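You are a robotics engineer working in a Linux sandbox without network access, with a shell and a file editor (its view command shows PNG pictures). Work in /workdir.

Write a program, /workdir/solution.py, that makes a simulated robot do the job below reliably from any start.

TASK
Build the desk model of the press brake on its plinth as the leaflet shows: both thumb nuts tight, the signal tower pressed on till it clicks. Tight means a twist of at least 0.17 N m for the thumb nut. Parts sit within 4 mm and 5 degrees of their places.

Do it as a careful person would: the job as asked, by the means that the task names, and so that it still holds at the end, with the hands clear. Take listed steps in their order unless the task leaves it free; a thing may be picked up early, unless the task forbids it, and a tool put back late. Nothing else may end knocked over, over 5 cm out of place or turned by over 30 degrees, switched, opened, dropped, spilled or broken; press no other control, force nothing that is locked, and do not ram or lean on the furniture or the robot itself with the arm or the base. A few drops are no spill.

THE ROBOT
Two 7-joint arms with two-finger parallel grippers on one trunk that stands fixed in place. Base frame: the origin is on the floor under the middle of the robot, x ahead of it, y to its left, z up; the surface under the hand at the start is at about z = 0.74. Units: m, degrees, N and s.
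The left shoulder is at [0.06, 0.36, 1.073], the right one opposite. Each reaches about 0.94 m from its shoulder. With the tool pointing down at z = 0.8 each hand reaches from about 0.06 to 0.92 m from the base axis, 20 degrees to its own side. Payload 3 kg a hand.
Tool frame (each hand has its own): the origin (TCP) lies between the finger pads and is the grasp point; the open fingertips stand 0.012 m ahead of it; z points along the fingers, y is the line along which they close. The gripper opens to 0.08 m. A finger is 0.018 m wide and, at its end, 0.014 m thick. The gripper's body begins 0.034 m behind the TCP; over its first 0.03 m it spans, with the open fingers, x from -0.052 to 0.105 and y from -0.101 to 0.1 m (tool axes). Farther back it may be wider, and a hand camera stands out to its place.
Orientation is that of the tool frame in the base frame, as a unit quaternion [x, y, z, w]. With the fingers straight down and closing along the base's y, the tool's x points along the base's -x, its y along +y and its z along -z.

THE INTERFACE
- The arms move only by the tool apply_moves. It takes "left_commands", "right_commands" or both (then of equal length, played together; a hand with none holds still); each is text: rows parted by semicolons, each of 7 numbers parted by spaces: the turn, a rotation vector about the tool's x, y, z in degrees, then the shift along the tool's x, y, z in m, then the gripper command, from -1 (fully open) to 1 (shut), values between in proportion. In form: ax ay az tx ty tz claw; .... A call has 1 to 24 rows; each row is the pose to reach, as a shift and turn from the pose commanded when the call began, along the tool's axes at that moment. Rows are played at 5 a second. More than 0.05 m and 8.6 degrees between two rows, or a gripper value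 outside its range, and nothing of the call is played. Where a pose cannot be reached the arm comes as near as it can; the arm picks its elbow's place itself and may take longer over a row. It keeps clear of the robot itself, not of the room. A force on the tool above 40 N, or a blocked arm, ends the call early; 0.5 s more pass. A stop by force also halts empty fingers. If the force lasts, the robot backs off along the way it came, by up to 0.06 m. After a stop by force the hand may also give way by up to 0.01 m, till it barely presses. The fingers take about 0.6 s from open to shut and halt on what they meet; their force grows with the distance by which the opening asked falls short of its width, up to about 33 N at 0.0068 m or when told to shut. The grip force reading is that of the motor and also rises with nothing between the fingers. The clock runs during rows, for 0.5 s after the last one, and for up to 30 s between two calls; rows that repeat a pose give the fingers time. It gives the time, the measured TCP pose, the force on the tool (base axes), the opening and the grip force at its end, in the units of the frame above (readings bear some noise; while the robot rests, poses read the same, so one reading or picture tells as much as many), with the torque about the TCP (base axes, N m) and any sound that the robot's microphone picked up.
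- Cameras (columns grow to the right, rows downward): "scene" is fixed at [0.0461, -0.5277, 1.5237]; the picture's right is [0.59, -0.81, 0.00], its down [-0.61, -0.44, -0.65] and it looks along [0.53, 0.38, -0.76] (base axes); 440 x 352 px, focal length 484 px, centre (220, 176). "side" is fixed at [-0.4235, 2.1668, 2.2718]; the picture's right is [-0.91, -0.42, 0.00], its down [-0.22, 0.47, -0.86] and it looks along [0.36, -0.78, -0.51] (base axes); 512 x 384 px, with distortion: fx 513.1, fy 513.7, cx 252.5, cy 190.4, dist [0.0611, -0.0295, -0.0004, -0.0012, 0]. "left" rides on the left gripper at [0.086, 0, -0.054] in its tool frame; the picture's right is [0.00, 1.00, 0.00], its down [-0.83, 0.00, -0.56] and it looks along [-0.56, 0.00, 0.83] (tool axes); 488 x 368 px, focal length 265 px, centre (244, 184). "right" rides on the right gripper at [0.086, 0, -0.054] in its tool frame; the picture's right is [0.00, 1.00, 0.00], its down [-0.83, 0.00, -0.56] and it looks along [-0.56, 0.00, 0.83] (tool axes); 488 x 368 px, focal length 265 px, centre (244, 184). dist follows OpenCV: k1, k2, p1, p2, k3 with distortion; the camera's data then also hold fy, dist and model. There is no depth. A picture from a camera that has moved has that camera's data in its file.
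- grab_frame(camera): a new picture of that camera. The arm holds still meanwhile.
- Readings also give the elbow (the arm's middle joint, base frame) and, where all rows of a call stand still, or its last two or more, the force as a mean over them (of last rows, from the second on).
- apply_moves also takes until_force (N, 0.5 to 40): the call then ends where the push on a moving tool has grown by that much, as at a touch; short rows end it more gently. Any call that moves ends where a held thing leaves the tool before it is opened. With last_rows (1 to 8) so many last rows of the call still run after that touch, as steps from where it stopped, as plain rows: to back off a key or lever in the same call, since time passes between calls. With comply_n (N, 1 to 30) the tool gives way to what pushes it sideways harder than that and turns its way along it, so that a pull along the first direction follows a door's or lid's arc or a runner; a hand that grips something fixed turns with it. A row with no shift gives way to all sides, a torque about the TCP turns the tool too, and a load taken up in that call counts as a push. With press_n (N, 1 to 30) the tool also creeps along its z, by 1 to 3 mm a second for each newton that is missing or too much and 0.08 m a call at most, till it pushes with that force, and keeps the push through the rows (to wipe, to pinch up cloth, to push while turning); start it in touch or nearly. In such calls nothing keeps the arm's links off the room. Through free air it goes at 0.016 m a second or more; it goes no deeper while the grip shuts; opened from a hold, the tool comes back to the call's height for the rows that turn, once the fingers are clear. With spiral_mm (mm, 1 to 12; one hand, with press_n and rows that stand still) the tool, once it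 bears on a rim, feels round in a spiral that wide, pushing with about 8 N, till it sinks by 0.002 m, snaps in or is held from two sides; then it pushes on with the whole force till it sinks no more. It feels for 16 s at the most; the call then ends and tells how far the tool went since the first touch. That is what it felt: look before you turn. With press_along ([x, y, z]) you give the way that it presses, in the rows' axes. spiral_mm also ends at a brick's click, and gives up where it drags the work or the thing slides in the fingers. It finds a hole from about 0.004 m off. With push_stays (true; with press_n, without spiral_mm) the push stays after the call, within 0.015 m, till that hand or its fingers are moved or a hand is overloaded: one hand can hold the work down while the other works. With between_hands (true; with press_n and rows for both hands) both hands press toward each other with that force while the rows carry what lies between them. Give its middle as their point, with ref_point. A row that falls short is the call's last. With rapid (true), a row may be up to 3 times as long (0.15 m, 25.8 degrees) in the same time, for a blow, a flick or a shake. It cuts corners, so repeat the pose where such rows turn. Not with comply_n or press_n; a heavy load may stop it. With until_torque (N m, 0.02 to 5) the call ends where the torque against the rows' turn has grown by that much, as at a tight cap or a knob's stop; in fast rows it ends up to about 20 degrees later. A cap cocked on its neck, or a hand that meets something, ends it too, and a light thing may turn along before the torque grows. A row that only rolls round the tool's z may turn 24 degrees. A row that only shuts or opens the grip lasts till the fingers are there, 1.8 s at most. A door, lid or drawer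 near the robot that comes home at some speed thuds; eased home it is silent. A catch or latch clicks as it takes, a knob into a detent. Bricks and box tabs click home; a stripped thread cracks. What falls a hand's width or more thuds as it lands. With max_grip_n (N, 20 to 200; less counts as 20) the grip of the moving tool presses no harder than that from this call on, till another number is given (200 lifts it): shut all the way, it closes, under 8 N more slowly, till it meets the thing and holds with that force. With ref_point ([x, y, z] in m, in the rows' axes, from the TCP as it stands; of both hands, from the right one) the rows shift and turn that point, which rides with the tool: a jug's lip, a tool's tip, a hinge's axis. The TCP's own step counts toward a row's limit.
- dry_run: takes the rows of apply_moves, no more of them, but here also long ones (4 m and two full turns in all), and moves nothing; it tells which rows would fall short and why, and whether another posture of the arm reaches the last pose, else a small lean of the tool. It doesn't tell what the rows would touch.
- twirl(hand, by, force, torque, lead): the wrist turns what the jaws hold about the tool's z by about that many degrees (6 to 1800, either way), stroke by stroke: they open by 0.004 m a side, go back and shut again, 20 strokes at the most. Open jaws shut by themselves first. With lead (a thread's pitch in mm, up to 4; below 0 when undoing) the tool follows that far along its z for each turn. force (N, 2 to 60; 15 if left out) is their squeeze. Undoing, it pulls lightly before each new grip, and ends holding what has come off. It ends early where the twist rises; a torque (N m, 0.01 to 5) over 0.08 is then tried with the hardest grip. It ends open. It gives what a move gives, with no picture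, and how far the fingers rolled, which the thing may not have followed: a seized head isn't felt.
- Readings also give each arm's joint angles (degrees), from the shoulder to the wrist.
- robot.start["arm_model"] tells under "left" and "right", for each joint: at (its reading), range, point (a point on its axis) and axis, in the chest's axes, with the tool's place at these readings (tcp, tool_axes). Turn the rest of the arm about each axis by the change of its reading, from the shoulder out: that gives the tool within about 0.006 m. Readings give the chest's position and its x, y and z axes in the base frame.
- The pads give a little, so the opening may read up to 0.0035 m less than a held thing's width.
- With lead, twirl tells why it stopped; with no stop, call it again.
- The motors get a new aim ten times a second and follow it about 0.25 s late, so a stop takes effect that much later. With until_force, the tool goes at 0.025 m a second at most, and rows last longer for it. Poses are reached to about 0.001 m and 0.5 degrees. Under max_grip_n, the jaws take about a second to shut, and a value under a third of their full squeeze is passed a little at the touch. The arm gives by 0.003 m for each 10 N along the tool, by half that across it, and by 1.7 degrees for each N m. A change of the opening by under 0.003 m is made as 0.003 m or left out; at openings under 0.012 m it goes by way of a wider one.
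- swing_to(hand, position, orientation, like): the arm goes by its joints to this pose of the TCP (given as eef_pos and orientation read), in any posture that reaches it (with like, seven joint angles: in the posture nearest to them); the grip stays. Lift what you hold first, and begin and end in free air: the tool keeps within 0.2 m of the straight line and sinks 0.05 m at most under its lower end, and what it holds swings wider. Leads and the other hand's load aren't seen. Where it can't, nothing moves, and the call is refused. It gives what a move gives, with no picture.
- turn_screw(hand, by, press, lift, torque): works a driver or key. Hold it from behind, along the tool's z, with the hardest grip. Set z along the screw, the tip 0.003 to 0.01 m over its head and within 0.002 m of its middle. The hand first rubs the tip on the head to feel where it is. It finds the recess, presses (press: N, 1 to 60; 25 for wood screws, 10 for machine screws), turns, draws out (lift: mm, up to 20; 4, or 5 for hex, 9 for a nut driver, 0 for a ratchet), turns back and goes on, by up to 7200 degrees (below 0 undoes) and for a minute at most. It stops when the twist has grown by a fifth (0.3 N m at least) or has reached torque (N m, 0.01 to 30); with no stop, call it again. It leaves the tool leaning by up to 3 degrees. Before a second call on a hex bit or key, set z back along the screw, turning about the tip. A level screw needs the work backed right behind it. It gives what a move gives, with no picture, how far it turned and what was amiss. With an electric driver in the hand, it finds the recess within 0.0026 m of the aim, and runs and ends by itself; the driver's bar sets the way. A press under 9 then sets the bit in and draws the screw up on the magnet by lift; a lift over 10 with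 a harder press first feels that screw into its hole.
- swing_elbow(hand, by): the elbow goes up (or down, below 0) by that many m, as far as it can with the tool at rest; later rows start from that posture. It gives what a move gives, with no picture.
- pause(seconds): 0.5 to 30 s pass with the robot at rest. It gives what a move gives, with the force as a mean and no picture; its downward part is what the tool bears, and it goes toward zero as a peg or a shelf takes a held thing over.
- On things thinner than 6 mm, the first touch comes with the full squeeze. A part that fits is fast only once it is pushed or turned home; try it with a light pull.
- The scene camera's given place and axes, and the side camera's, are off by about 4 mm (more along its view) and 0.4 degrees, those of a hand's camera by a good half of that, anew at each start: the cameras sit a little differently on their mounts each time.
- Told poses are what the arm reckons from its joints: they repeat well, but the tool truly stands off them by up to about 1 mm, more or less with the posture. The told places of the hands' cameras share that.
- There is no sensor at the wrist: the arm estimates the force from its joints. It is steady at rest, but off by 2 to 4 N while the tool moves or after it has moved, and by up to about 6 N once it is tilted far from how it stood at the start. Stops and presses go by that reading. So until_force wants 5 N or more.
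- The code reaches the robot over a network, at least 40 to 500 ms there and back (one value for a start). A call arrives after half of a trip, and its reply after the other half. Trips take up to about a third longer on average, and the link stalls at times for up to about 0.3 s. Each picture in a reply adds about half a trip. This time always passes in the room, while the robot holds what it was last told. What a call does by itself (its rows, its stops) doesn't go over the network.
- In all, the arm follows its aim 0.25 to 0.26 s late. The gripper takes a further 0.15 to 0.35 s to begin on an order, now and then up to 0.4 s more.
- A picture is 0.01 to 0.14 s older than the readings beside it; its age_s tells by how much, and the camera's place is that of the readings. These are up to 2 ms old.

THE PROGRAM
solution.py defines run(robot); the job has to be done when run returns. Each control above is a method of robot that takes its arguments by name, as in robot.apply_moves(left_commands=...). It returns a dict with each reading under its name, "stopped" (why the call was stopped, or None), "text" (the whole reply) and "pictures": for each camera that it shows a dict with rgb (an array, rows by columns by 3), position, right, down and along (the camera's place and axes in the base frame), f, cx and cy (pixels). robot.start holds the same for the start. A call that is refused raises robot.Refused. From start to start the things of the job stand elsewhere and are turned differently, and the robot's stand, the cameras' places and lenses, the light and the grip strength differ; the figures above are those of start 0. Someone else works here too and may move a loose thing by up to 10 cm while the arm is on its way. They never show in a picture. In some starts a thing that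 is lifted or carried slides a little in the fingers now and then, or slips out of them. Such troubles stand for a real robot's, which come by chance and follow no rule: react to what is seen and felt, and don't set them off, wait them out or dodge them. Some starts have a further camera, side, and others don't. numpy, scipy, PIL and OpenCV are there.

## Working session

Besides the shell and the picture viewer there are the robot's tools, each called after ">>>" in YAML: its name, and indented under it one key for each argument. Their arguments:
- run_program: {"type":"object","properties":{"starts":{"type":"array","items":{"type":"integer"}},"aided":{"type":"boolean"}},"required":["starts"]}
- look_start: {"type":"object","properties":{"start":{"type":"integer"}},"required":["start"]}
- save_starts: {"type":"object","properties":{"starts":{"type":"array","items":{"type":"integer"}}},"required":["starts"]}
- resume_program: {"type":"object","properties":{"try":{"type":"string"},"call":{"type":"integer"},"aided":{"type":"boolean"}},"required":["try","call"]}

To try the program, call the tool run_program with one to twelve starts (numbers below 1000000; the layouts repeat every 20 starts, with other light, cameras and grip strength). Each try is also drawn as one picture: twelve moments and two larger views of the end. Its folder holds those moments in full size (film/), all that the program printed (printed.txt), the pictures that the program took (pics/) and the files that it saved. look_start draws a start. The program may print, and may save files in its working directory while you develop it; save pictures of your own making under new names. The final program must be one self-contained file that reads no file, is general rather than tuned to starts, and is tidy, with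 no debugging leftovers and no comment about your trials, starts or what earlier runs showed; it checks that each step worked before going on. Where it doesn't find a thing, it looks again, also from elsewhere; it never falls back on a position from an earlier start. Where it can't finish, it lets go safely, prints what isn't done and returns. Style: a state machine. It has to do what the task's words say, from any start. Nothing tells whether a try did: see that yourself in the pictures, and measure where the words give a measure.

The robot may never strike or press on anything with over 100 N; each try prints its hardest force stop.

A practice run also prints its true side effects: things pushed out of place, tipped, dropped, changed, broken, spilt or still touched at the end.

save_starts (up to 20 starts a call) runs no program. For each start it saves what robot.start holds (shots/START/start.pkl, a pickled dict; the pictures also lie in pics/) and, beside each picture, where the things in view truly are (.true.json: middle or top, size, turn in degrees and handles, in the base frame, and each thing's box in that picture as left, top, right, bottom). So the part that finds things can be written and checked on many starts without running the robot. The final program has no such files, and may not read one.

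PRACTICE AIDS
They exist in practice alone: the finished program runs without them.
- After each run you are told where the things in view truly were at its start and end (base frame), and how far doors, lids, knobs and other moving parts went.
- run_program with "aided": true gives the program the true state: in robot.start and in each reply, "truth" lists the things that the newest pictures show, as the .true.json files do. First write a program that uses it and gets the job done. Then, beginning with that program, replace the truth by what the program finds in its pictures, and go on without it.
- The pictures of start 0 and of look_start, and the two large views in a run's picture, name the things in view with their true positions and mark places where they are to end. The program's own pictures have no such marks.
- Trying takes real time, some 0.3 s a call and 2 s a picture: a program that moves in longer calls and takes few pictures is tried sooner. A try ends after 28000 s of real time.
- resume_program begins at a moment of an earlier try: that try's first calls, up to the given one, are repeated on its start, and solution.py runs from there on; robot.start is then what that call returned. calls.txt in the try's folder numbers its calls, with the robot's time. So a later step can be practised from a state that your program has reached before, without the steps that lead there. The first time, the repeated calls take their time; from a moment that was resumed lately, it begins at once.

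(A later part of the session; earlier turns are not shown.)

View /workdir/view/v.png

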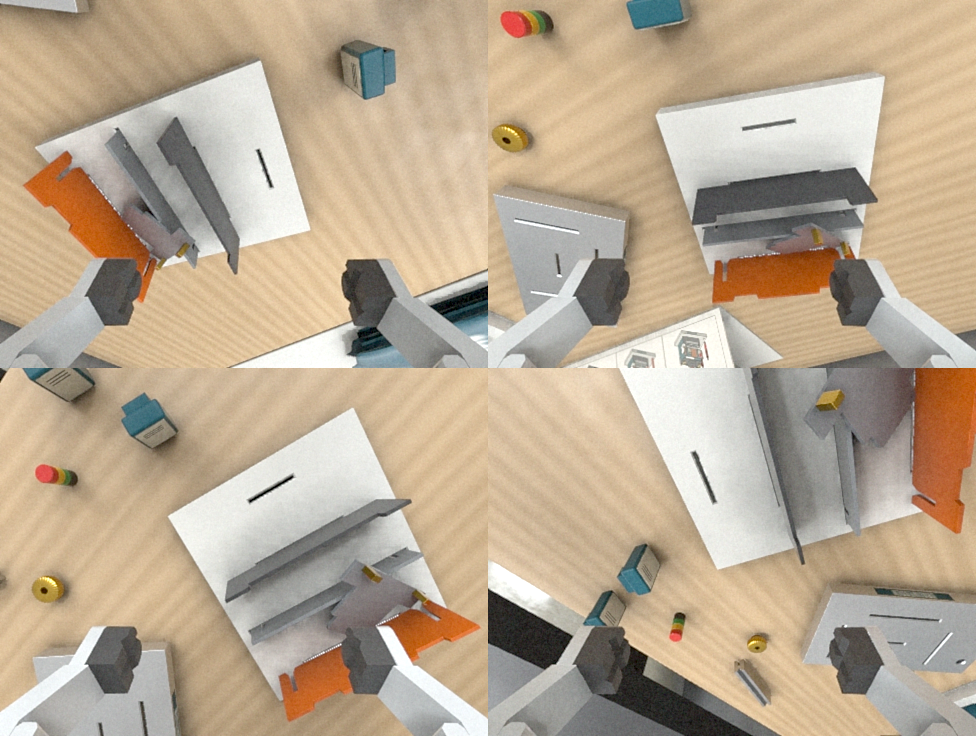

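```bash
cd /workdir && wc -l src/*.py && cat src/e_bench.py
```

```text
   183 src/a_geom.py
   183 src/b_models.py
   347 src/c_vision.py
   143 src/c_wayward.py
   186 src/d_arm.py
   167 src/e_bench.py
   449 src/f_plan.py
   468 src/g_job.py
  2126 total
# ---------------------------------------------------------------- what stands on the table

LEAST_MATCH = 0.22
GOOD_MATCH = 0.33


class Bench:
    """Everything on the table, as far as the cameras have found it."""

    def __init__(self):
        self.plinth, self.racks, self.leaflet, self.steps = make_kit()
        self.parts = [part for step in self.steps for part in step]
        self.things = [self.plinth, *self.racks, self.leaflet, *self.parts]
        self.table = None

    @property
    def model(self):
        return self.group(self.plinth)

    def group(self, thing):
        """The thing and the parts that stand in it."""
        return [thing] + [part for part in self.parts if (self.plinth if part.fitted else part.rack) is thing]

    def obstacles(self, *without):
        return np.vstack([np.zeros((0, 3))]
                         + [thing.cloud for thing in self.things if thing.pose is not None and thing not in without])

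    def outlook(self, part):
        """The obstacles as they will stand when it is the part's turn."""
        earlier = self.parts[:self.parts.index(part)]
        return np.vstack([self.obstacles(part, *earlier)]
                         + [apply(self.plinth.pose @ other.seat, other.kind.cloud) for other in earlier])

    def is_on_table(self, point):
        return ((self.table[0] < point[:2]) & (point[:2] < self.table[1])).all()

    def put(self, thing, frame):
        thing.pose = frame
        for part in self.group(thing)[1:]:
            part.pose = None if frame is None else frame @ (part.seat if part.fitted else part.berth)

    def match(self, things, views):
        """How well the views bear the things out where they are believed to be, from 0 to 1."""
        return edge_match(things, views, self.things) * colour_match(things, views, self.things)

    def sighting(self, thing, views, frame, bounds, pivot):
        """The match and the pose of the thing as the views show it, starting from the frame."""
        self.put(thing, frame)
        align(self.group(thing), views, self.things, bounds, pivot)
        return self.match(self.group(thing), views), thing.pose

    def standing(self, thing, views, before):
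        """Sightings of a thing that stands on the table, turned about as it was before if that is known."""
        kind, chart = thing.kind, Chart(views, self.things)
        resting = kind.on_table(pose(-kind.middle))
        self.put(thing, resting)
        yaws = range(-120, -59, 4) if kind is LEAFLET else range(0, kind.symmetry or 1, 8)
        doubt = {PLINTH: 180, PLATE_RACK: 90, FRAME_RACK: 90, HOUSING: 45}.get(kind, 360)
        if before is not None:
            yaws, doubt = heading(before) + np.arange(-64, 65, 8), 360
        length, width, _ = np.ptp(thing.cloud, axis=0) / MM
        bounds = slack(7 + length / 10, 7 + width / 10, yaw=min(25, 1.5 / kind.size))
        for guess, yaw in itertools.product(chart.guesses(self.group(thing), yaws, self.table), range(0, 360, doubt)):
            pivot = guess @ turn("z", yaw)
            yield self.sighting(thing, views, pivot @ resting, bounds, pivot)
        if before is not None:
            yield self.sighting(thing, views, before, slack(12, 12, yaw=12), before)

    def astray(self, part, views, before):
        """Sightings of a part that may lie anyhow, near where it was before if that is known."""
        kind, hunt = part.kind, Hunt(part.kind, views, self.things, self.table)
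        area = self.table if before is None else np.clip(before[:2, 3] + [[-0.2], [0.2]], *self.table)
        for frame in hunt.likeliest(area):
            middle, standing = frame @ pose(kind.middle), part.berth is None and kind.elevation(frame) < 3 * MM
            if standing and lean(frame) < 8:
                frame = kind.on_table(pose(middle[:3, 3]) @ turn("z", heading(frame)) @ pose(-kind.middle))
                yield self.sighting(part, views, frame, slack(2, 2, yaw=3), frame)
            else:
                score, frame = self.sighting(part, views, frame, slack(1, 1, 1, 1.5, 1.5, 1.5), middle)
                spin = 0 if kind.turns else np.degrees(np.arctan2(frame[2, 1], frame[2, 0]))
                yield score, frame @ turn("z", spin)

    def search(self, thing, views, sightings, least=LEAST_MATCH):
        """Looks for the thing afresh and takes the best of its sightings. Tells whether it was found."""
        before = thing.pose
        self.put(thing, None)
        self.put(thing, max([(least, None), *sightings(thing, views, before)], key=itemgetter(0))[1])
        return thing.pose is not None

    def recognise(self, thing, views):
        """Looks for the thing near where it is believed to be. Tells whether it was found."""
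        before, middle = thing.pose, thing.middle
        turns = thing.kind.turns or abs(before[2, 2]) < 0.9
        score, found = self.sighting(thing, views, before, slack(24, 24, yaw=20 * turns), pose(middle))
        if score > GOOD_MATCH and np.linalg.norm(thing.middle - middle) < 0.02 and gap(before, found)[1] < 16:
            return True
        self.put(thing, before)
        return False

    def track_boards(self, spot, views):
        """Follows the plinth and the racks near a spot, which may have slid along with a part that lay on them."""
        for board in (self.plinth, *self.racks):
            before = board.pose
            if np.linalg.norm(board.cloud - spot, axis=1).min() < 0.05 and self.match([board], views) < LEAST_MATCH:
                score, found = self.sighting(board, views, before, slack(50, 50, yaw=20), before)
                self.put(board, found if score > GOOD_MATCH else before)

    def is_overturned(self, part, views):
        """Whether close views show that the die is the other way up than it is believed to be."""
        if part.kind is not DIE:
            return False
        believed = part.pose
        scores = [self.sighting(part, views, frame, slack(2, 1, 3, 1, 2, 1), believed @ pose(DIE.middle))[0]
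                  for frame in (believed, believed @ OVERTURN)]
        part.pose = believed
        return scores[1] > scores[0]

    def locate_model(self, own, witness):
        """Fits the model to the working hand's view, and the other hand's view to the model."""
        self.put(self.plinth, PLINTH.on_table(self.plinth.pose))
        align(self.model, [own, witness], self.things, slack(10, 10, yaw=5))
        if self.match(self.model, [own, witness]) < GOOD_MATCH:
            return False
        places = []
        for view in (witness, own):
            align(self.model, [view], self.things, slack(1.5, 1.5, 0.8, yaw=0.5))
            places.append(self.plinth.pose)
        witness.told_camera = places[1] @ inverse(places[0]) @ witness.told_camera
        return True

    def locate_seat(self, part, views):
        """The part's place, shifted with the play of the parts that are to bear it."""
        nominal, changes = self.plinth.pose @ part.seat, []
        for bearer in part.bearers:
            if bearer is not self.plinth:
                align([bearer], views, self.things, slack(0.6, 0.6, roll=0.6, pitch=0.6 * (bearer.kind is POST)))
            changes.append(offset(inverse(nominal) @ bearer.pose @ inverse(bearer.seat) @ part.seat))
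        return nominal @ nudge(np.mean(changes, 0) * (1, 1, 0, 0, 0, 1))

    def check_hold(self, part, views, tool_pose, pinched):
        """Finds how the part sits between the fingers. It may have slid down or, less likely, tipped or swivelled."""
        gripped, turns = part.pose, part.kind.turns
        tip, swivel = (8, 12) if pinched and turns else (0.5, 20 if part.kind is PANEL else 0.5 * turns)
        plumb = tool(tool_pose[:3, 3], heading(tool_pose @ DOWN))
        align([part], views, self.things, slack(0.8, 0.8, 25, min(tip, 2), 0.6, min(swivel, 2)), plumb)
        slid, score = part.pose, self.match([part], views)
        part.pose = gripped
        align([part], views, self.things, slack(14, 0.8, 28, tip, 25, swivel), tool_pose)
        align([part], views, self.things, slack(3, 0.5, 3, 0.3, 4, 0.3 * turns), tool_pose)
        if self.match([part], views) < score * (1.08 if turns else 1.25):
            part.pose = slid

    def find_at_seat(self, part, views):
        """Finds how the part sits in or near its place on the model. Tells whether it is seen there."""
        seat, turns = self.plinth.pose @ part.seat, part.kind.turns
        part.pose = seat
        align([part], views, self.things, slack(1.2, 1.2, 0.8, 1, 1, turns))
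        near, score = part.pose, self.match([part], views)
        part.pose = seat
        align([part], views, self.things, slack(10, 10, 14, 10, 10, 10 * turns))
        if self.match([part], views) < score * 1.15:
            part.pose = near
        return self.match([part], views) > GOOD_MATCH

    def is_seated(self, part):
        misses = np.linalg.norm(apply(part.pose - self.plinth.pose @ part.seat, part.kind.corners), axis=1)
        return misses.mean() < 3.5 * MM and misses.max() < 5.5 * MM
```

```bash
cd /workdir && cat src/c_wayward.py
```

```text
# ---------------------------------------------------------------- finding a part however it lies

def spread_evenly(weights, count):
    """Indices of so many items, each drawn as often as suits its weight."""
    return np.searchsorted(np.cumsum(weights), (np.arange(count) + 0.5) / count * weights.sum())


def floor(points, world, margin):
    """The height of the table, or of the board on it, under each point."""
    heights = np.full(points.shape[:-1], TABLE_Z)
    for thing in world:
        if thing.kind in BOARDS and thing.pose is not None:
            beyond = np.abs(apply(inverse(thing.pose), points) - thing.kind.middle) - thing.kind.extent / 2
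            heights[(beyond[..., :2] < margin).all(-1)] = TABLE_Z + thing.kind.extent[2]
    return heights


class Aspects:
    """Samples of the edges and of the surface that a kind of thing shows in each direction, from its middle."""

    DIRECTIONS = unit(BOX_LATTICE)

    def __init__(self, kind):
        colours = np.array([COLOURS.index(IN_ANY_LIGHT.get(colour, colour)) for colour in kind.colours])
        alone, samples = [(np.eye(4), kind.prisms)], []
        for direction in self.DIRECTIONS:
            eye = kind.middle + 0.25 * direction
            points, spans = map(np.vstack, zip(*(prism.edges(eye, kind.size / 30) for prism in kind.prisms)))
            lengths = np.linalg.norm(np.cross(spans, direction), axis=1) * in_sight(points, eye, alone)
            areas = apparent_areas(kind.patches, kind.normals, eye) * in_sight(kind.patches, eye, alone)
            edges, patches = spread_evenly(lengths, 48), spread_evenly(areas, 32)
            samples.append((points[edges] - kind.middle, spans[edges], lengths.sum(),
                            kind.patches[patches] - kind.middle, colours[patches]))
        self.points, self.spans, self.lengths, self.patches, self.colours = map(np.array, zip(*samples))


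class Novelty:
    """What a view shows that the known things don't explain."""

    def __init__(self, view, world, table):
        self.view = view
        brightness = np.log(view.image[::2, ::2].mean(2) + 3)
        flat = (2 * np.indices(brightness.shape)[::-1].reshape(2, -1).T - view.centre) / view.focal
        eye, ends = view.camera[:3, 3], apply(view.camera, np.c_[flat, np.ones(len(flat))])
        colours = view.colours[::2, ::2]
        self.depth = ((eye[2] - TABLE_Z) / np.maximum(eye[2] - ends[:, 2], 0.01)).reshape(brightness.shape)
        spots = (eye + (ends - eye) * self.depth.reshape(-1, 1))[:, :2].reshape(*brightness.shape, 2)
        self.new = ~colours[..., COLOURS.index("wood")] & ((spots > table[0]) & (spots < table[1])).all(2)
        printed = np.zeros_like(self.new)
        for frame, prisms in view.solids(world):
            for prism in prisms:
                depth = prism.meets(apply(inverse(frame), eye), apply(inverse(frame), ends)).reshape(brightness.shape)
                nearer, colour = depth < self.depth, IN_ANY_LIGHT.get(prism.colour, prism.colour)
                self.depth[nearer], printed[nearer] = depth[nearer], prisms is LEAFLET.prisms
                self.new[nearer] = ~colours[nearer, COLOURS.index(colour)]
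                if prism.colour == "light" and nearer.any():
                    self.new[nearer] |= np.abs(brightness[nearer] - np.percentile(brightness[nearer], 70)) > 0.15
        self.new &= ~printed
        known = cv2.resize(np.uint8(printed), view.image.shape[1::-1])
        columns, rows = Outline([thing for thing in world if thing.pose is not None], view, world).pixels.round().T
        known[rows.astype(int), columns.astype(int)] = 1
        self.edges = edge_maps(view.image, 1 - 0.7 * cv2.dilate(known, np.ones((7, 7), np.uint8)))

    def locate(self, local):
        """The rows and columns of points in the camera's frame, and whether each could be seen there."""
        pixels = (self.view.pixels(local) + 0.5).astype(int)
        columns, rows = (np.clip(pixels[..., axis], 0, self.edges.shape[1 - axis] - 1) for axis in (0, 1))
        inside = (columns == pixels[..., 0]) & (rows == pixels[..., 1])
        return rows, columns, inside & (local[..., 2] < self.depth[rows // 2, columns // 2] + 3 * MM)

    def paint(self, local, colours):
        """Whether each point could be seen, and how well the picture bears out something new of its colour there."""
        rows, columns, seen = self.locate(local)
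        return seen, seen * self.view.colours[rows, columns, colours] * (0.6 + 0.4 * self.new[rows // 2, columns // 2])

    def evidence(self, aspects, frames):
        """For each pose of a thing's middle: all its edges, those due and those found, and its paint due and found."""
        local = inverse(self.view.camera) @ frames
        turns, shifts = local[:, :3, :3].transpose(0, 2, 1), local[:, None, :3, 3]
        side = ((turns * shifts).sum(2) @ aspects.DIRECTIONS.T).argmin(1)
        points, spans = aspects.points[side] @ turns + shifts, aspects.spans[side] @ turns
        along = spans[..., :2] * points[..., 2:] - points[..., :2] * spans[..., 2:]
        layers = np.round(np.degrees(np.arctan2(-along[..., 0], along[..., 1])) / EDGE_ANGLES[1]).astype(int)
        rows, columns, seen = self.locate(points)
        counts = [np.ones_like(seen), seen, seen * self.edges[rows, columns, layers % len(EDGE_ANGLES)] / 255,
                  *self.paint(aspects.patches[side] @ turns + shifts, aspects.colours[side])]
        return np.array([count.mean(1) for count in counts]) * aspects.lengths[side]


class Hunt:
    """The search for a part in any pose: many guesses, of which the better ones are varied again and again."""

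    def __init__(self, kind, views, world, table):
        self.kind, self.aspects, self.world = kind, Aspects(kind), world
        self.outermost = kind.corners[np.unique((Aspects.DIRECTIONS @ kind.corners.T).argmax(1))] - kind.middle
        self.novelties = [Novelty(view, world, table) for view in views]
        self.dice = np.random.default_rng(0)

    def plausibility(self, frames):
        """Falls from 1 as a pose sinks into the table or, unless it stands upright as in a slot, into a board."""
        corners = self.outermost @ frames[:, :3, :3].transpose(0, 2, 1) + frames[:, None, :3, 3]
        sunk = np.where(frames[:, 2, 2:3] > 0.96, TABLE_Z, floor(corners, self.world, -4 * MM)) - corners[..., 2]
        return 1 / (1 + np.maximum(sunk.max(1) - 1.5 * MM, 0) / 0.008)

    def merits(self, frames):
        whole, edges_due, edges, paint_due, paint = sum(view.evidence(self.aspects, frames) for view in self.novelties)
        return ((edges + 0.03 * edges_due) / np.sqrt(edges_due + 0.5 * whole) * (paint / (paint_due + 0.1 * whole)) ** 2
                * self.plausibility(frames))

    def guesses(self, area, count=24000):
        """Poses of the middle where its colours show, half of them near an attitude in which it can rest."""
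        kind, dice = self.kind, self.dice
        spots = np.c_[dice.uniform(*area, (10 * count, 2)), TABLE_Z + MODEL_HEIGHT * dice.random(10 * count) ** 2]
        colours = [colour for colour, share in Counter(self.aspects.colours.flat).items()
                   if share > 0.1 * self.aspects.colours.size]
        seen = votes = 0
        for novelty in self.novelties:
            due, found = novelty.paint(apply(inverse(novelty.view.camera), spots)[:, None], colours)
            seen, votes = seen + due[:, 0], votes + found.max(1)
        attitudes = np.array([np.eye(4)] + [turn(*fall) for fall in FALLS[kind]])
        turns = np.zeros((2, count, 6))
        turns[0, :, 5] = dice.uniform(-np.pi, np.pi, count)
        turns[1, :, 3:] = dice.normal(size=(count, 3)) * dice.choice((0.1, 0.3, 0.6, 1.5), (count, 1))
        frames = nudge(turns[0]) @ nudge(turns[1]) @ dice.choice(attitudes, count)
        frames[:, :3, 3] = spots[spread_evenly((votes / (seen + 0.5)) ** 10, count)]
        return frames

    def likeliest(self, area):
        """The few likeliest poses of the part within an area of the table."""
        dice, herd = self.dice, self.guesses(area)
        merits = np.concatenate([self.merits(some) for some in np.array_split(herd, 12)])
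        flips = np.array([np.eye(4)] * 12 + [turn(axis, 180) for axis in "xyz"])
        for size, stride in zip(np.geomspace(1500, 12, 60).astype(int), np.geomspace(0.22, 0.03, 60)):
            fittest = np.argsort(-merits)[:size]
            herd, merits, brood = herd[fittest], merits[fittest], max(1, 1200 // size)
            steps = dice.normal(size=(size * brood, 6)) * dice.uniform(0, 1.4 * stride, (size * brood, 1))
            young = np.repeat(herd, brood, 0) @ nudge(steps * np.repeat((self.kind.size / 3, 1), 3))
            young = young @ dice.choice(flips, len(young))
            young_merits = self.merits(young)
            best = young_merits.reshape(size, brood).argmax(1) + brood * np.arange(size)
            better = young_merits[best] > merits
            herd[better], merits[better] = young[best[better]], young_merits[best[better]]
        return herd[np.argsort(-merits)[:4]] @ pose(-self.kind.middle)
```

```bash
cd /workdir && cat src/g_job.py
```

```text
# ---------------------------------------------------------------- the job

SURVEY_SPOTS = [(0.52, 0.33, -25), (0.76, 0.33, -12), (0.76, 0.11, 0), (0.52, 0.08, -25)]
ORBIT = [(65, 0), (-20, 20), (-20, -25), (-100, 0), (-165, -15)]
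ROUND = [(50, 0), (-30, 0), (-50, -25), (-130, 0)]
SIDE_STEPS = [0.55 * MM * np.sqrt(number) * turn("z", 137.5 * number)[:3, 0] for number in range(16)]
SURVEY_YAWS = (0, -35, 30)
TRIES_PER_PART = 10
SEARCHES_PER_THING = 14
THREAD_PITCH = 1 * MM
TIGHT_TORQUES = (0.3, 0.2)
PRESS_FORCE = 28
DRAG_FORCE = 7


class State(Enum):
    SURVEY = auto()
    CHOOSE = auto()
    SEARCH = auto()
    APPROACH = auto()
    GRASP = auto()
    TOW = auto()
    DRAG = auto()
    CARRY = auto()
    HAND_OVER = auto()
    AIM = auto()
    FOLLOW = auto()
    SET_DOWN = auto()
    INSERT = auto()
    START_THREAD = auto()
    TIGHTEN = auto()
    PRESS = auto()
    RELEASE = auto()
    INSPECT = auto()
    FINISH = auto()
    DONE = auto()


FASTENING = {NUT: State.TIGHTEN, TOWER: State.PRESS}


class Job:
    """The state machine. Each state is the method of its name, which returns the next state."""

    def __init__(self, robot):
        self.robot = robot
        self.arms = [Arm(robot, "left"), Arm(robot, "right")]
        self.arms[1].other, self.arms[0].other = self.arms
        self.bench = Bench()
        self.planner = Planner(self.bench, self.arms)
        self.plan = None
        self.sought = None
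        self.in_hand = None
        self.misses = 0
        self.tries = Counter()

    def run(self, state=State.SURVEY):
        while state is not State.DONE:
            try:
                state = getattr(self, state.name.lower())()
            except self.robot.Refused as refusal:
                print(f"The robot refused a move: {refusal}")
                state = State.DONE if state is State.FINISH else State.FINISH
        undone = [part.kind.name for part in self.bench.parts if not part.fitted]
        print("Not done: " + ", ".join(undone) if undone else "The model is built.")

    def may_try(self, what, limit=TRIES_PER_PART):
        self.tries[what] += 1
        return self.tries[what] <= limit

    # ------------------------------------------------------------ moves that several states share

    def retire(self, arm):
        if not arm.at_rest:
            arm.sweep(*self.planner.route(arm, arm.rest)[0])

    def travel(self, arm, goal, load=None):
        self.retire(arm.other)
        return arm.sweep(*self.planner.route(arm, goal, load)[0], step=0.04 if load is None else 0.03)

    def look_at(self, arm, point, yaw, **wishes):
        arm.asked_opening = FULL_OPENING
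        self.travel(arm, self.planner.vantage(arm, point, yaw, **wishes))
        return arm.look()

    def look_round(self, arm, thing, turned=0):
        distance = 0.15 + thing.kind.size / 2
        return [self.look_at(arm, thing.middle, (yaw + turned) * arm.sign, distance=distance, pitch=pitch)
                for yaw, pitch in ROUND]

    def overview(self, yaw):
        """Pictures of the whole table, from high above everything on it."""
        views = []
        for arm in self.arms:
            arm.asked_opening = FULL_OPENING
            arm.sweep(raised(arm.aim, max(0, 1.05 - arm.aim[2, 3])), arm.rest)
        for arm in self.arms:
            for x, y, pitch in SURVEY_SPOTS:
                arm.sweep(looking((x, y * arm.sign, TABLE_Z), 0.39, yaw * arm.sign, pitch))
                views.append(arm.look())
            arm.sweep(arm.rest)
        return views

    def follow_hand(self):
        self.plan.part.pose = self.plan.arm.pose @ self.in_hand

    def call_witness(self):
        arm = self.plan.arm.other
        arm.asked_opening = FULL_OPENING
        arm.sweep(*self.planner.route(arm, self.planner.witness(self.plan))[0])

    def back_off(self):
        arm = self.plan.arm
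        above = withdrawn(arm.aim, HOVER)
        if not arm.go(above, step=0.01):
            arm.go(above, step=0.01)

    def take_hold(self, plan):
        """Goes in and shuts the fingers on the part. Tells whether they hold it."""
        arm, part = plan.arm, plan.part
        target = part.pose @ plan.reach
        arm.go(target, step=0.0015 if plan.pinched else 0.005, until_force=10)
        if gap(arm.pose, target)[0] > (3.5 if plan.pinched else 2.5) * MM:
            return False
        arm.set_opening(0)
        missed = (inverse(arm.pose) @ part.pose @ plan.grip)[:3, 3]
        if arm.holds(plan.width):
            self.in_hand = pose(missed * (1, 0, 1)) @ inverse(plan.grip)
        return arm.holds(plan.width)

    def let_go(self):
        self.plan.arm.loosen(self.plan.width)
        self.in_hand = None
        self.back_off()

    def take_back(self):
        """Turns the plan round, so that the part is set down and can be taken afresh."""
        self.plan.goal, self.plan.purpose = self.planner.refuge(self.plan), Purpose.SET_ASIDE
        return State.CARRY

    def overturn(self):
        """Takes a held part to be the other way up from now on, and puts it back."""
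        plan = self.plan
        plan.start, plan.goal, self.in_hand = (frame @ OVERTURN for frame in (plan.start, plan.goal, self.in_hand))
        return self.take_back()

    def lost(self):
        """Takes the hands away from a part that they missed or dropped, to look for it below."""
        plan, part = self.plan, self.plan.part
        if self.in_hand is not None:
            self.follow_hand()
            below = (end for end in (plan.start, plan.goal)
                     if np.linalg.norm((end - part.pose)[:2, 3]) < 0.03 and part.kind.elevation(end) < MODEL_HEIGHT)
            part.pose = next(below, part.kind.on_table(part.pose))
        self.let_go()
        self.retire(plan.arm.other)
        self.sought = self.bench.plinth if part.fitted else part
        return State.SEARCH

    # ------------------------------------------------------------ the states

    def survey(self):
        """Finds everything on the table and calibrates the cameras on the plinth."""
        bench = self.bench
        if not self.may_try(State.SURVEY, len(SURVEY_YAWS)):
            return State.FINISH
        views = self.overview(SURVEY_YAWS[self.tries[State.SURVEY] - 1])
        bench.table = Chart(views, []).table()
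        large = [bench.plinth, *bench.racks, bench.leaflet]
        if not all([bench.search(thing, views, bench.standing) for thing in large]):
            return State.SURVEY
        close = [self.look_at(arm, bench.plinth.middle, yaw * arm.sign, distance=0.23, pitch=pitch)
                 for arm in self.arms for yaw, pitch in ORBIT]
        if not calibrate(self.arms, bench.plinth, views + close, bench.things):
            return State.SURVEY
        for rack in bench.racks:
            align(bench.group(rack), views, bench.things, slack(6, 6, yaw=2))
        found = [bench.search(part, views, bench.standing) for part in bench.parts if part.pose is None]
        return State.CHOOSE if all(found) or self.tries[State.SURVEY] == len(SURVEY_YAWS) else State.SURVEY

    def choose(self):
        """Plans the next move of the leaflet's first unfinished step."""
        step = next((step for step in self.bench.steps if not all(part.fitted for part in step)), [])
        parts = [part for part in step if not part.fitted]
        if not parts:
            return State.FINISH
        self.sought = next((part for part in parts if part.pose is None), None)
        if self.sought:
            return State.SEARCH
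        self.plan = self.planner.next_plan(parts)
        return State.APPROACH if self.plan and self.may_try(self.plan.part) else State.FINISH

    def search(self):
        """Looks closely round the spot where a thing is believed to be; without such a spot, all over the table."""
        thing, bench = self.sought, self.bench
        self.planner.handy.clear()
        if not self.may_try((thing, State.SEARCH), SEARCHES_PER_THING):
            return State.FINISH
        sightings = bench.astray if thing in bench.parts else bench.standing
        yaw = SURVEY_YAWS[self.tries[thing, State.SEARCH] % len(SURVEY_YAWS) - 1]
        if thing.pose is None:
            bench.search(thing, self.overview(yaw), sightings)
            return State.SEARCH
        spot = thing.middle
        arm = min(self.arms, key=lambda arm: arm.strain(tool(spot)) - arm.sign * spot[1])
        views = self.look_round(arm, thing, yaw)
        if thing in bench.parts:
            bench.track_boards(spot, views)
        found = bench.search(thing, views, sightings, GOOD_MATCH)
        return State.CHOOSE if found and np.linalg.norm(thing.middle - spot) < 0.04 else State.SEARCH

    def approach(self):
        """Goes over the part and makes sure that it is still there."""
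        plan, bench = self.plan, self.bench
        arm, part = plan.arm, plan.part
        arm.asked_opening = plan.opening
        if not self.travel(arm, withdrawn(plan.start @ plan.reach, HOVER)):
            self.planner.letdowns.append(plan.start @ plan.reach)
            return State.CHOOSE
        views = [arm.look()]
        self.sought = bench.plinth if part.fitted else part.rack or part
        if not bench.recognise(self.sought, views):
            return State.SEARCH
        part.pose = min(part.kind.alike(part.pose), key=lambda frame: gap(frame, plan.start)[1])
        if self.sought is not part:
            align([part], views, bench.things, slack(0.6, 0.6, roll=1.5, pitch=1 * (part.kind is POST)))
        elif abs(part.pose[2, 2]) > 0.7 and bench.is_overturned(part, views):
            part.pose = part.pose @ OVERTURN
        distance, angle = gap(plan.start, part.pose)
        if distance > 6 * MM or angle > 6:
            return State.CHOOSE
        return State.DRAG if plan.purpose is Purpose.DRAG else State.GRASP

    def grasp(self):
        """Takes the part and, unless it serves as a handle, lifts it clear."""
        plan, arm = self.plan, self.plan.arm
        plan.part.rack = None
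        if not self.take_hold(plan):
            self.planner.letdowns.append(plan.start @ plan.reach)
            return self.lost()
        if plan.purpose is Purpose.TOW:
            return State.TOW
        arm.go(withdrawn(arm.aim, HOVER), step=0.006)
        return State.CARRY if arm.holds(plan.width) else self.lost()

    def tow(self):
        """Slides the plinth by the plate in the fingers."""
        plan, bench = self.plan, self.bench
        before = plan.arm.pose
        plan.arm.go(raised(plan.goal @ inverse(plan.start) @ plan.arm.aim, -0.5 * MM), step=0.004, hold=2)
        bench.put(bench.plinth, shift(*(plan.arm.pose - before)[:2, 3]) @ bench.plinth.pose)
        plan.goal = plan.part.pose
        return State.RELEASE

    def drag(self):
        """Pulls a part that can't be gripped along under the shut fingertips."""
        plan, arm = self.plan, self.plan.arm
        arm.set_opening(0)
        arm.go(raised(plan.part.pose @ plan.reach, -8 * MM), step=0.003, until_force=6)
        arm.go(plan.goal @ inverse(plan.start) @ arm.aim, step=0.002, press_n=DRAG_FORCE,
               press_along=(-arm.aim[2, :3]).tolist())
        self.back_off()
        self.sought = plan.part
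        return State.SEARCH

    def carry(self):
        """Brings the part to the other hand, or over its goal with the idle hand's camera beside it."""
        plan, bypass = self.plan, self.plan.part.kind.bypass
        self.follow_hand()
        passing = plan.purpose is Purpose.HAND_OVER
        over = plan.goal if passing else raised(plan.goal @ shift(*bypass[:2]), bypass[2] + SLIDE)
        self.travel(plan.arm, over @ inverse(self.in_hand), plan.part)
        self.follow_hand()
        if not plan.arm.holds(plan.width):
            return self.lost()
        if passing:
            return State.HAND_OVER
        self.call_witness()
        self.misses, plan.arm.sounds = 0, ""
        return State.AIM

    def hand_over(self):
        """The other hand takes the part by its top, and the first one lets go."""
        plan, bench, sequel = self.plan, self.bench, self.plan.sequel
        giver, taker, part = plan.arm, sequel.arm, plan.part
        taker.asked_opening = sequel.opening
        if taker.at_rest:
            taker.sweep(backed(part.pose @ sequel.grip, 3 * HOVER))
        taker.go(backed(part.pose @ sequel.grip, HOVER), step=0.015, hold=2)
        giver.go(hold=1)
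        if not giver.holds(plan.width):
            taker.go(backed(taker.aim, 2 * HOVER))
            return self.lost()
        views = [giver.look(), taker.look()]
        self.follow_hand()
        bench.check_hold(part, views, giver.pose, plan.pinched)
        if bench.is_overturned(part, views) and part.kind.elevation(plan.start) < MODEL_HEIGHT:
            taker.go(backed(taker.aim, 2 * HOVER))
            return self.overturn()
        align([part], views[1:], bench.things, slack(1.5, 3, 1.5), taker.pose)
        if not self.take_hold(sequel):
            taker.loosen(sequel.width)
            taker.go(backed(taker.aim, 3 * HOVER), step=0.01)
            return State.HAND_OVER if self.may_try(part) else State.FINISH
        giver.loosen(plan.width)
        giver.go(backed(giver.aim, 3 * HOVER), step=0.01)
        self.plan = sequel
        return State.CARRY

    def aim(self):
        """Finds the held part and its goal in the pictures of both hands."""
        plan, bench = self.plan, self.bench
        views = [plan.arm.look(), plan.arm.other.look()]
        self.follow_hand()
        if plan.purpose is Purpose.FIT:
            if not bench.locate_model(*views):
                return State.FOLLOW
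            plan.goal = bench.locate_seat(plan.part, views)
        bench.check_hold(plan.part, views, plan.arm.pose, plan.pinched)
        self.in_hand = inverse(plan.arm.pose) @ plan.part.pose
        if plan.purpose is not Purpose.FIT:
            return State.SET_DOWN
        return self.overturn() if bench.is_overturned(plan.part, views) else State.INSERT

    def follow(self):
        """Looks for the model, which has been moved, with the idle hand, while the other one keeps what it holds."""
        plan, bench = self.plan, self.bench
        load = None if self.in_hand is None else plan.part
        self.travel(plan.arm, plan.arm.rest, load)
        plan.part.pose = None
        views = self.look_round(plan.arm.other, bench.plinth)
        if not bench.search(bench.plinth, views, bench.standing, GOOD_MATCH) or not self.may_try(plan.part):
            return State.FINISH
        plan.goal = bench.plinth.pose @ plan.part.seat
        if not load:
            self.travel(plan.arm, raised(plan.goal @ plan.grip, HOVER))
            return State.INSPECT
        return State.CARRY if plan.arm.strain(plan.goal @ plan.grip) <= 1 else self.take_back()

    def set_down(self):
        """Stands the part on the table."""
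        plan = self.plan
        goal = plan.goal @ inverse(self.in_hand)
        plan.arm.go(raised(goal, 0.014), step=0.01)
        plan.arm.go(raised(goal, -1 * MM), step=0.0015, until_force=6)
        if not plan.arm.holds(plan.width):
            return self.lost()
        plan.part.pose = plan.goal
        self.let_go()
        self.retire(plan.arm.other)
        return State.CHOOSE

    def insert(self):
        """Lowers the part into its place; where it lands on an edge, the next try goes a little to one side."""
        plan = self.plan
        arm, kind = plan.arm, plan.part.kind
        goal = pose(SIDE_STEPS[self.misses]) @ plan.goal @ inverse(self.in_hand)
        beside = pose(plan.goal[:3, :2] @ kind.bypass[:2]) @ goal
        arm.go(raised(beside, kind.bypass[2] + 0.012), raised(beside, kind.travel + 0.008), step=0.006)
        if arm.holds(plan.width):
            arm.go(raised(goal, kind.travel + 0.004), step=0.002, hold=1)
        if arm.holds(plan.width):
            arm.go(raised(goal, -2 * MM), step=0.0015, until_force=7)
        if not arm.holds(plan.width):
            return self.lost()
        if arm.pose[2, 3] - goal[2, 3] < kind.leeway:
            return State.START_THREAD if kind is NUT else FASTENING.get(kind, State.RELEASE)
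        self.misses += 1
        arm.go(raised(goal, kind.travel + 0.014), step=0.005, hold=2)
        if self.misses < len(SIDE_STEPS):
            return State.AIM
        arm.go(raised(beside, kind.travel + 0.016), step=0.002)
        return self.take_back()

    def start_thread(self):
        """Turns the nut on the end of its stud, first back and then on, so that it takes the thread."""
        plan, arm = self.plan, self.plan.arm
        self.retire(arm.other)
        axis = pose(plan.goal[:3, 3])
        for end, sink in enumerate((0, 1.2 * MM)):
            degrees = 0.9 * arm.roll_room()[end]
            shares = np.linspace(0, 1, int(abs(degrees) / 7) + 2)[1:]
            arm.go(*[raised(axis @ turn("z", -share * degrees) @ inverse(axis) @ arm.aim, -share * sink)
                     for share in shares])
        return State.TIGHTEN

    def tighten(self):
        """Runs the nut down with a light grip, which slips at the end, then turns it tight with a firm one."""
        plan, arm = self.plan, self.plan.arm
        centre, loose = (plan.goal @ plan.grip)[:3, 3], plan.width + 7 * MM

        def new_grip(opening, position):
            arm.set_opening(loose)
            arm.roll(arm.roll_room()[0], position)
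            arm.set_opening(opening)

        def resists(torque):
            arm.roll(45, centre, rate=2, until_torque=torque)
            return "torque" in str(arm.reply["stopped"])

        arm.set_opening(loose)
        arm.go(tool(centre, arm.twist(arm.aim)), step=0.004, until_force=10)
        for strokes in (8, 2, 4):
            for _ in range(strokes):
                new_grip(plan.width - 2.5 * MM, centre + THREAD_PITCH * UP)
                arm.roll(arm.roll_room()[1], centre)
            for torque in TIGHT_TORQUES:
                new_grip(0, centre)
                if not arm.holds(plan.width):
                    return State.RELEASE
                if all(resists(torque) for _ in range(2)):
                    plan.part.fastened = True
                    return State.RELEASE
        return State.RELEASE

    def press(self):
        """Presses on the top of the tower with the shut fingertips and listens for its click."""
        plan, arm = self.plan, self.plan.arm
        if self.in_hand is not None:
            self.let_go()
        top = tool(apply(plan.goal, (0, 0, TOWER.corners[:, 2].max() + FINGERTIP)), arm.twist(arm.aim))
        arm.set_opening(0)
        arm.go(raised(top, 0.012), step=0.006, hold=1)
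        arm.go(raised(top, -3 * MM), step=0.0015, until_force=6)
        arm.go(hold=12, press_n=PRESS_FORCE)
        plan.part.fastened = "snap" in arm.sounds or "click" in arm.sounds
        self.back_off()
        arm.set_opening(FULL_OPENING / 2)
        return State.INSPECT

    def release(self):
        """Lets go of the part in its place."""
        self.let_go()
        return State.INSPECT

    def inspect(self):
        """Checks with both cameras that the part sits in its place."""
        arm, part, bench = self.plan.arm, self.plan.part, self.bench
        part.pose = self.plan.goal
        if arm.other.at_rest:
            self.call_witness()
        views = [arm.look(), arm.other.look()]
        self.retire(arm.other)
        if not bench.locate_model(*views):
            return State.FOLLOW
        self.sought, part.fitted = part, False
        if not bench.find_at_seat(part, views):
            return State.SEARCH
        part.fitted = bench.is_seated(part) and (part.fastened or part.kind not in FASTENING)
        centred = np.linalg.norm((part.pose - self.plan.goal)[:2, 3]) < 3 * MM
        if not part.fitted and centred and part.kind in FASTENING:
            return FASTENING[part.kind] if self.may_try((part, "fastening"), 2) else State.FINISH
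        return State.CHOOSE

    def finish(self):
        """Puts back what a hand still holds and takes the hands clear."""
        if self.in_hand is not None:
            self.plan.goal = self.planner.refuge(self.plan)
            self.follow_hand()
            self.travel(self.plan.arm, raised(self.plan.goal @ inverse(self.in_hand), HOVER), self.plan.part)
            self.set_down()
        for arm in self.arms:
            self.retire(arm)
        return State.DONE


def run(robot):
    Job(robot).run()
```

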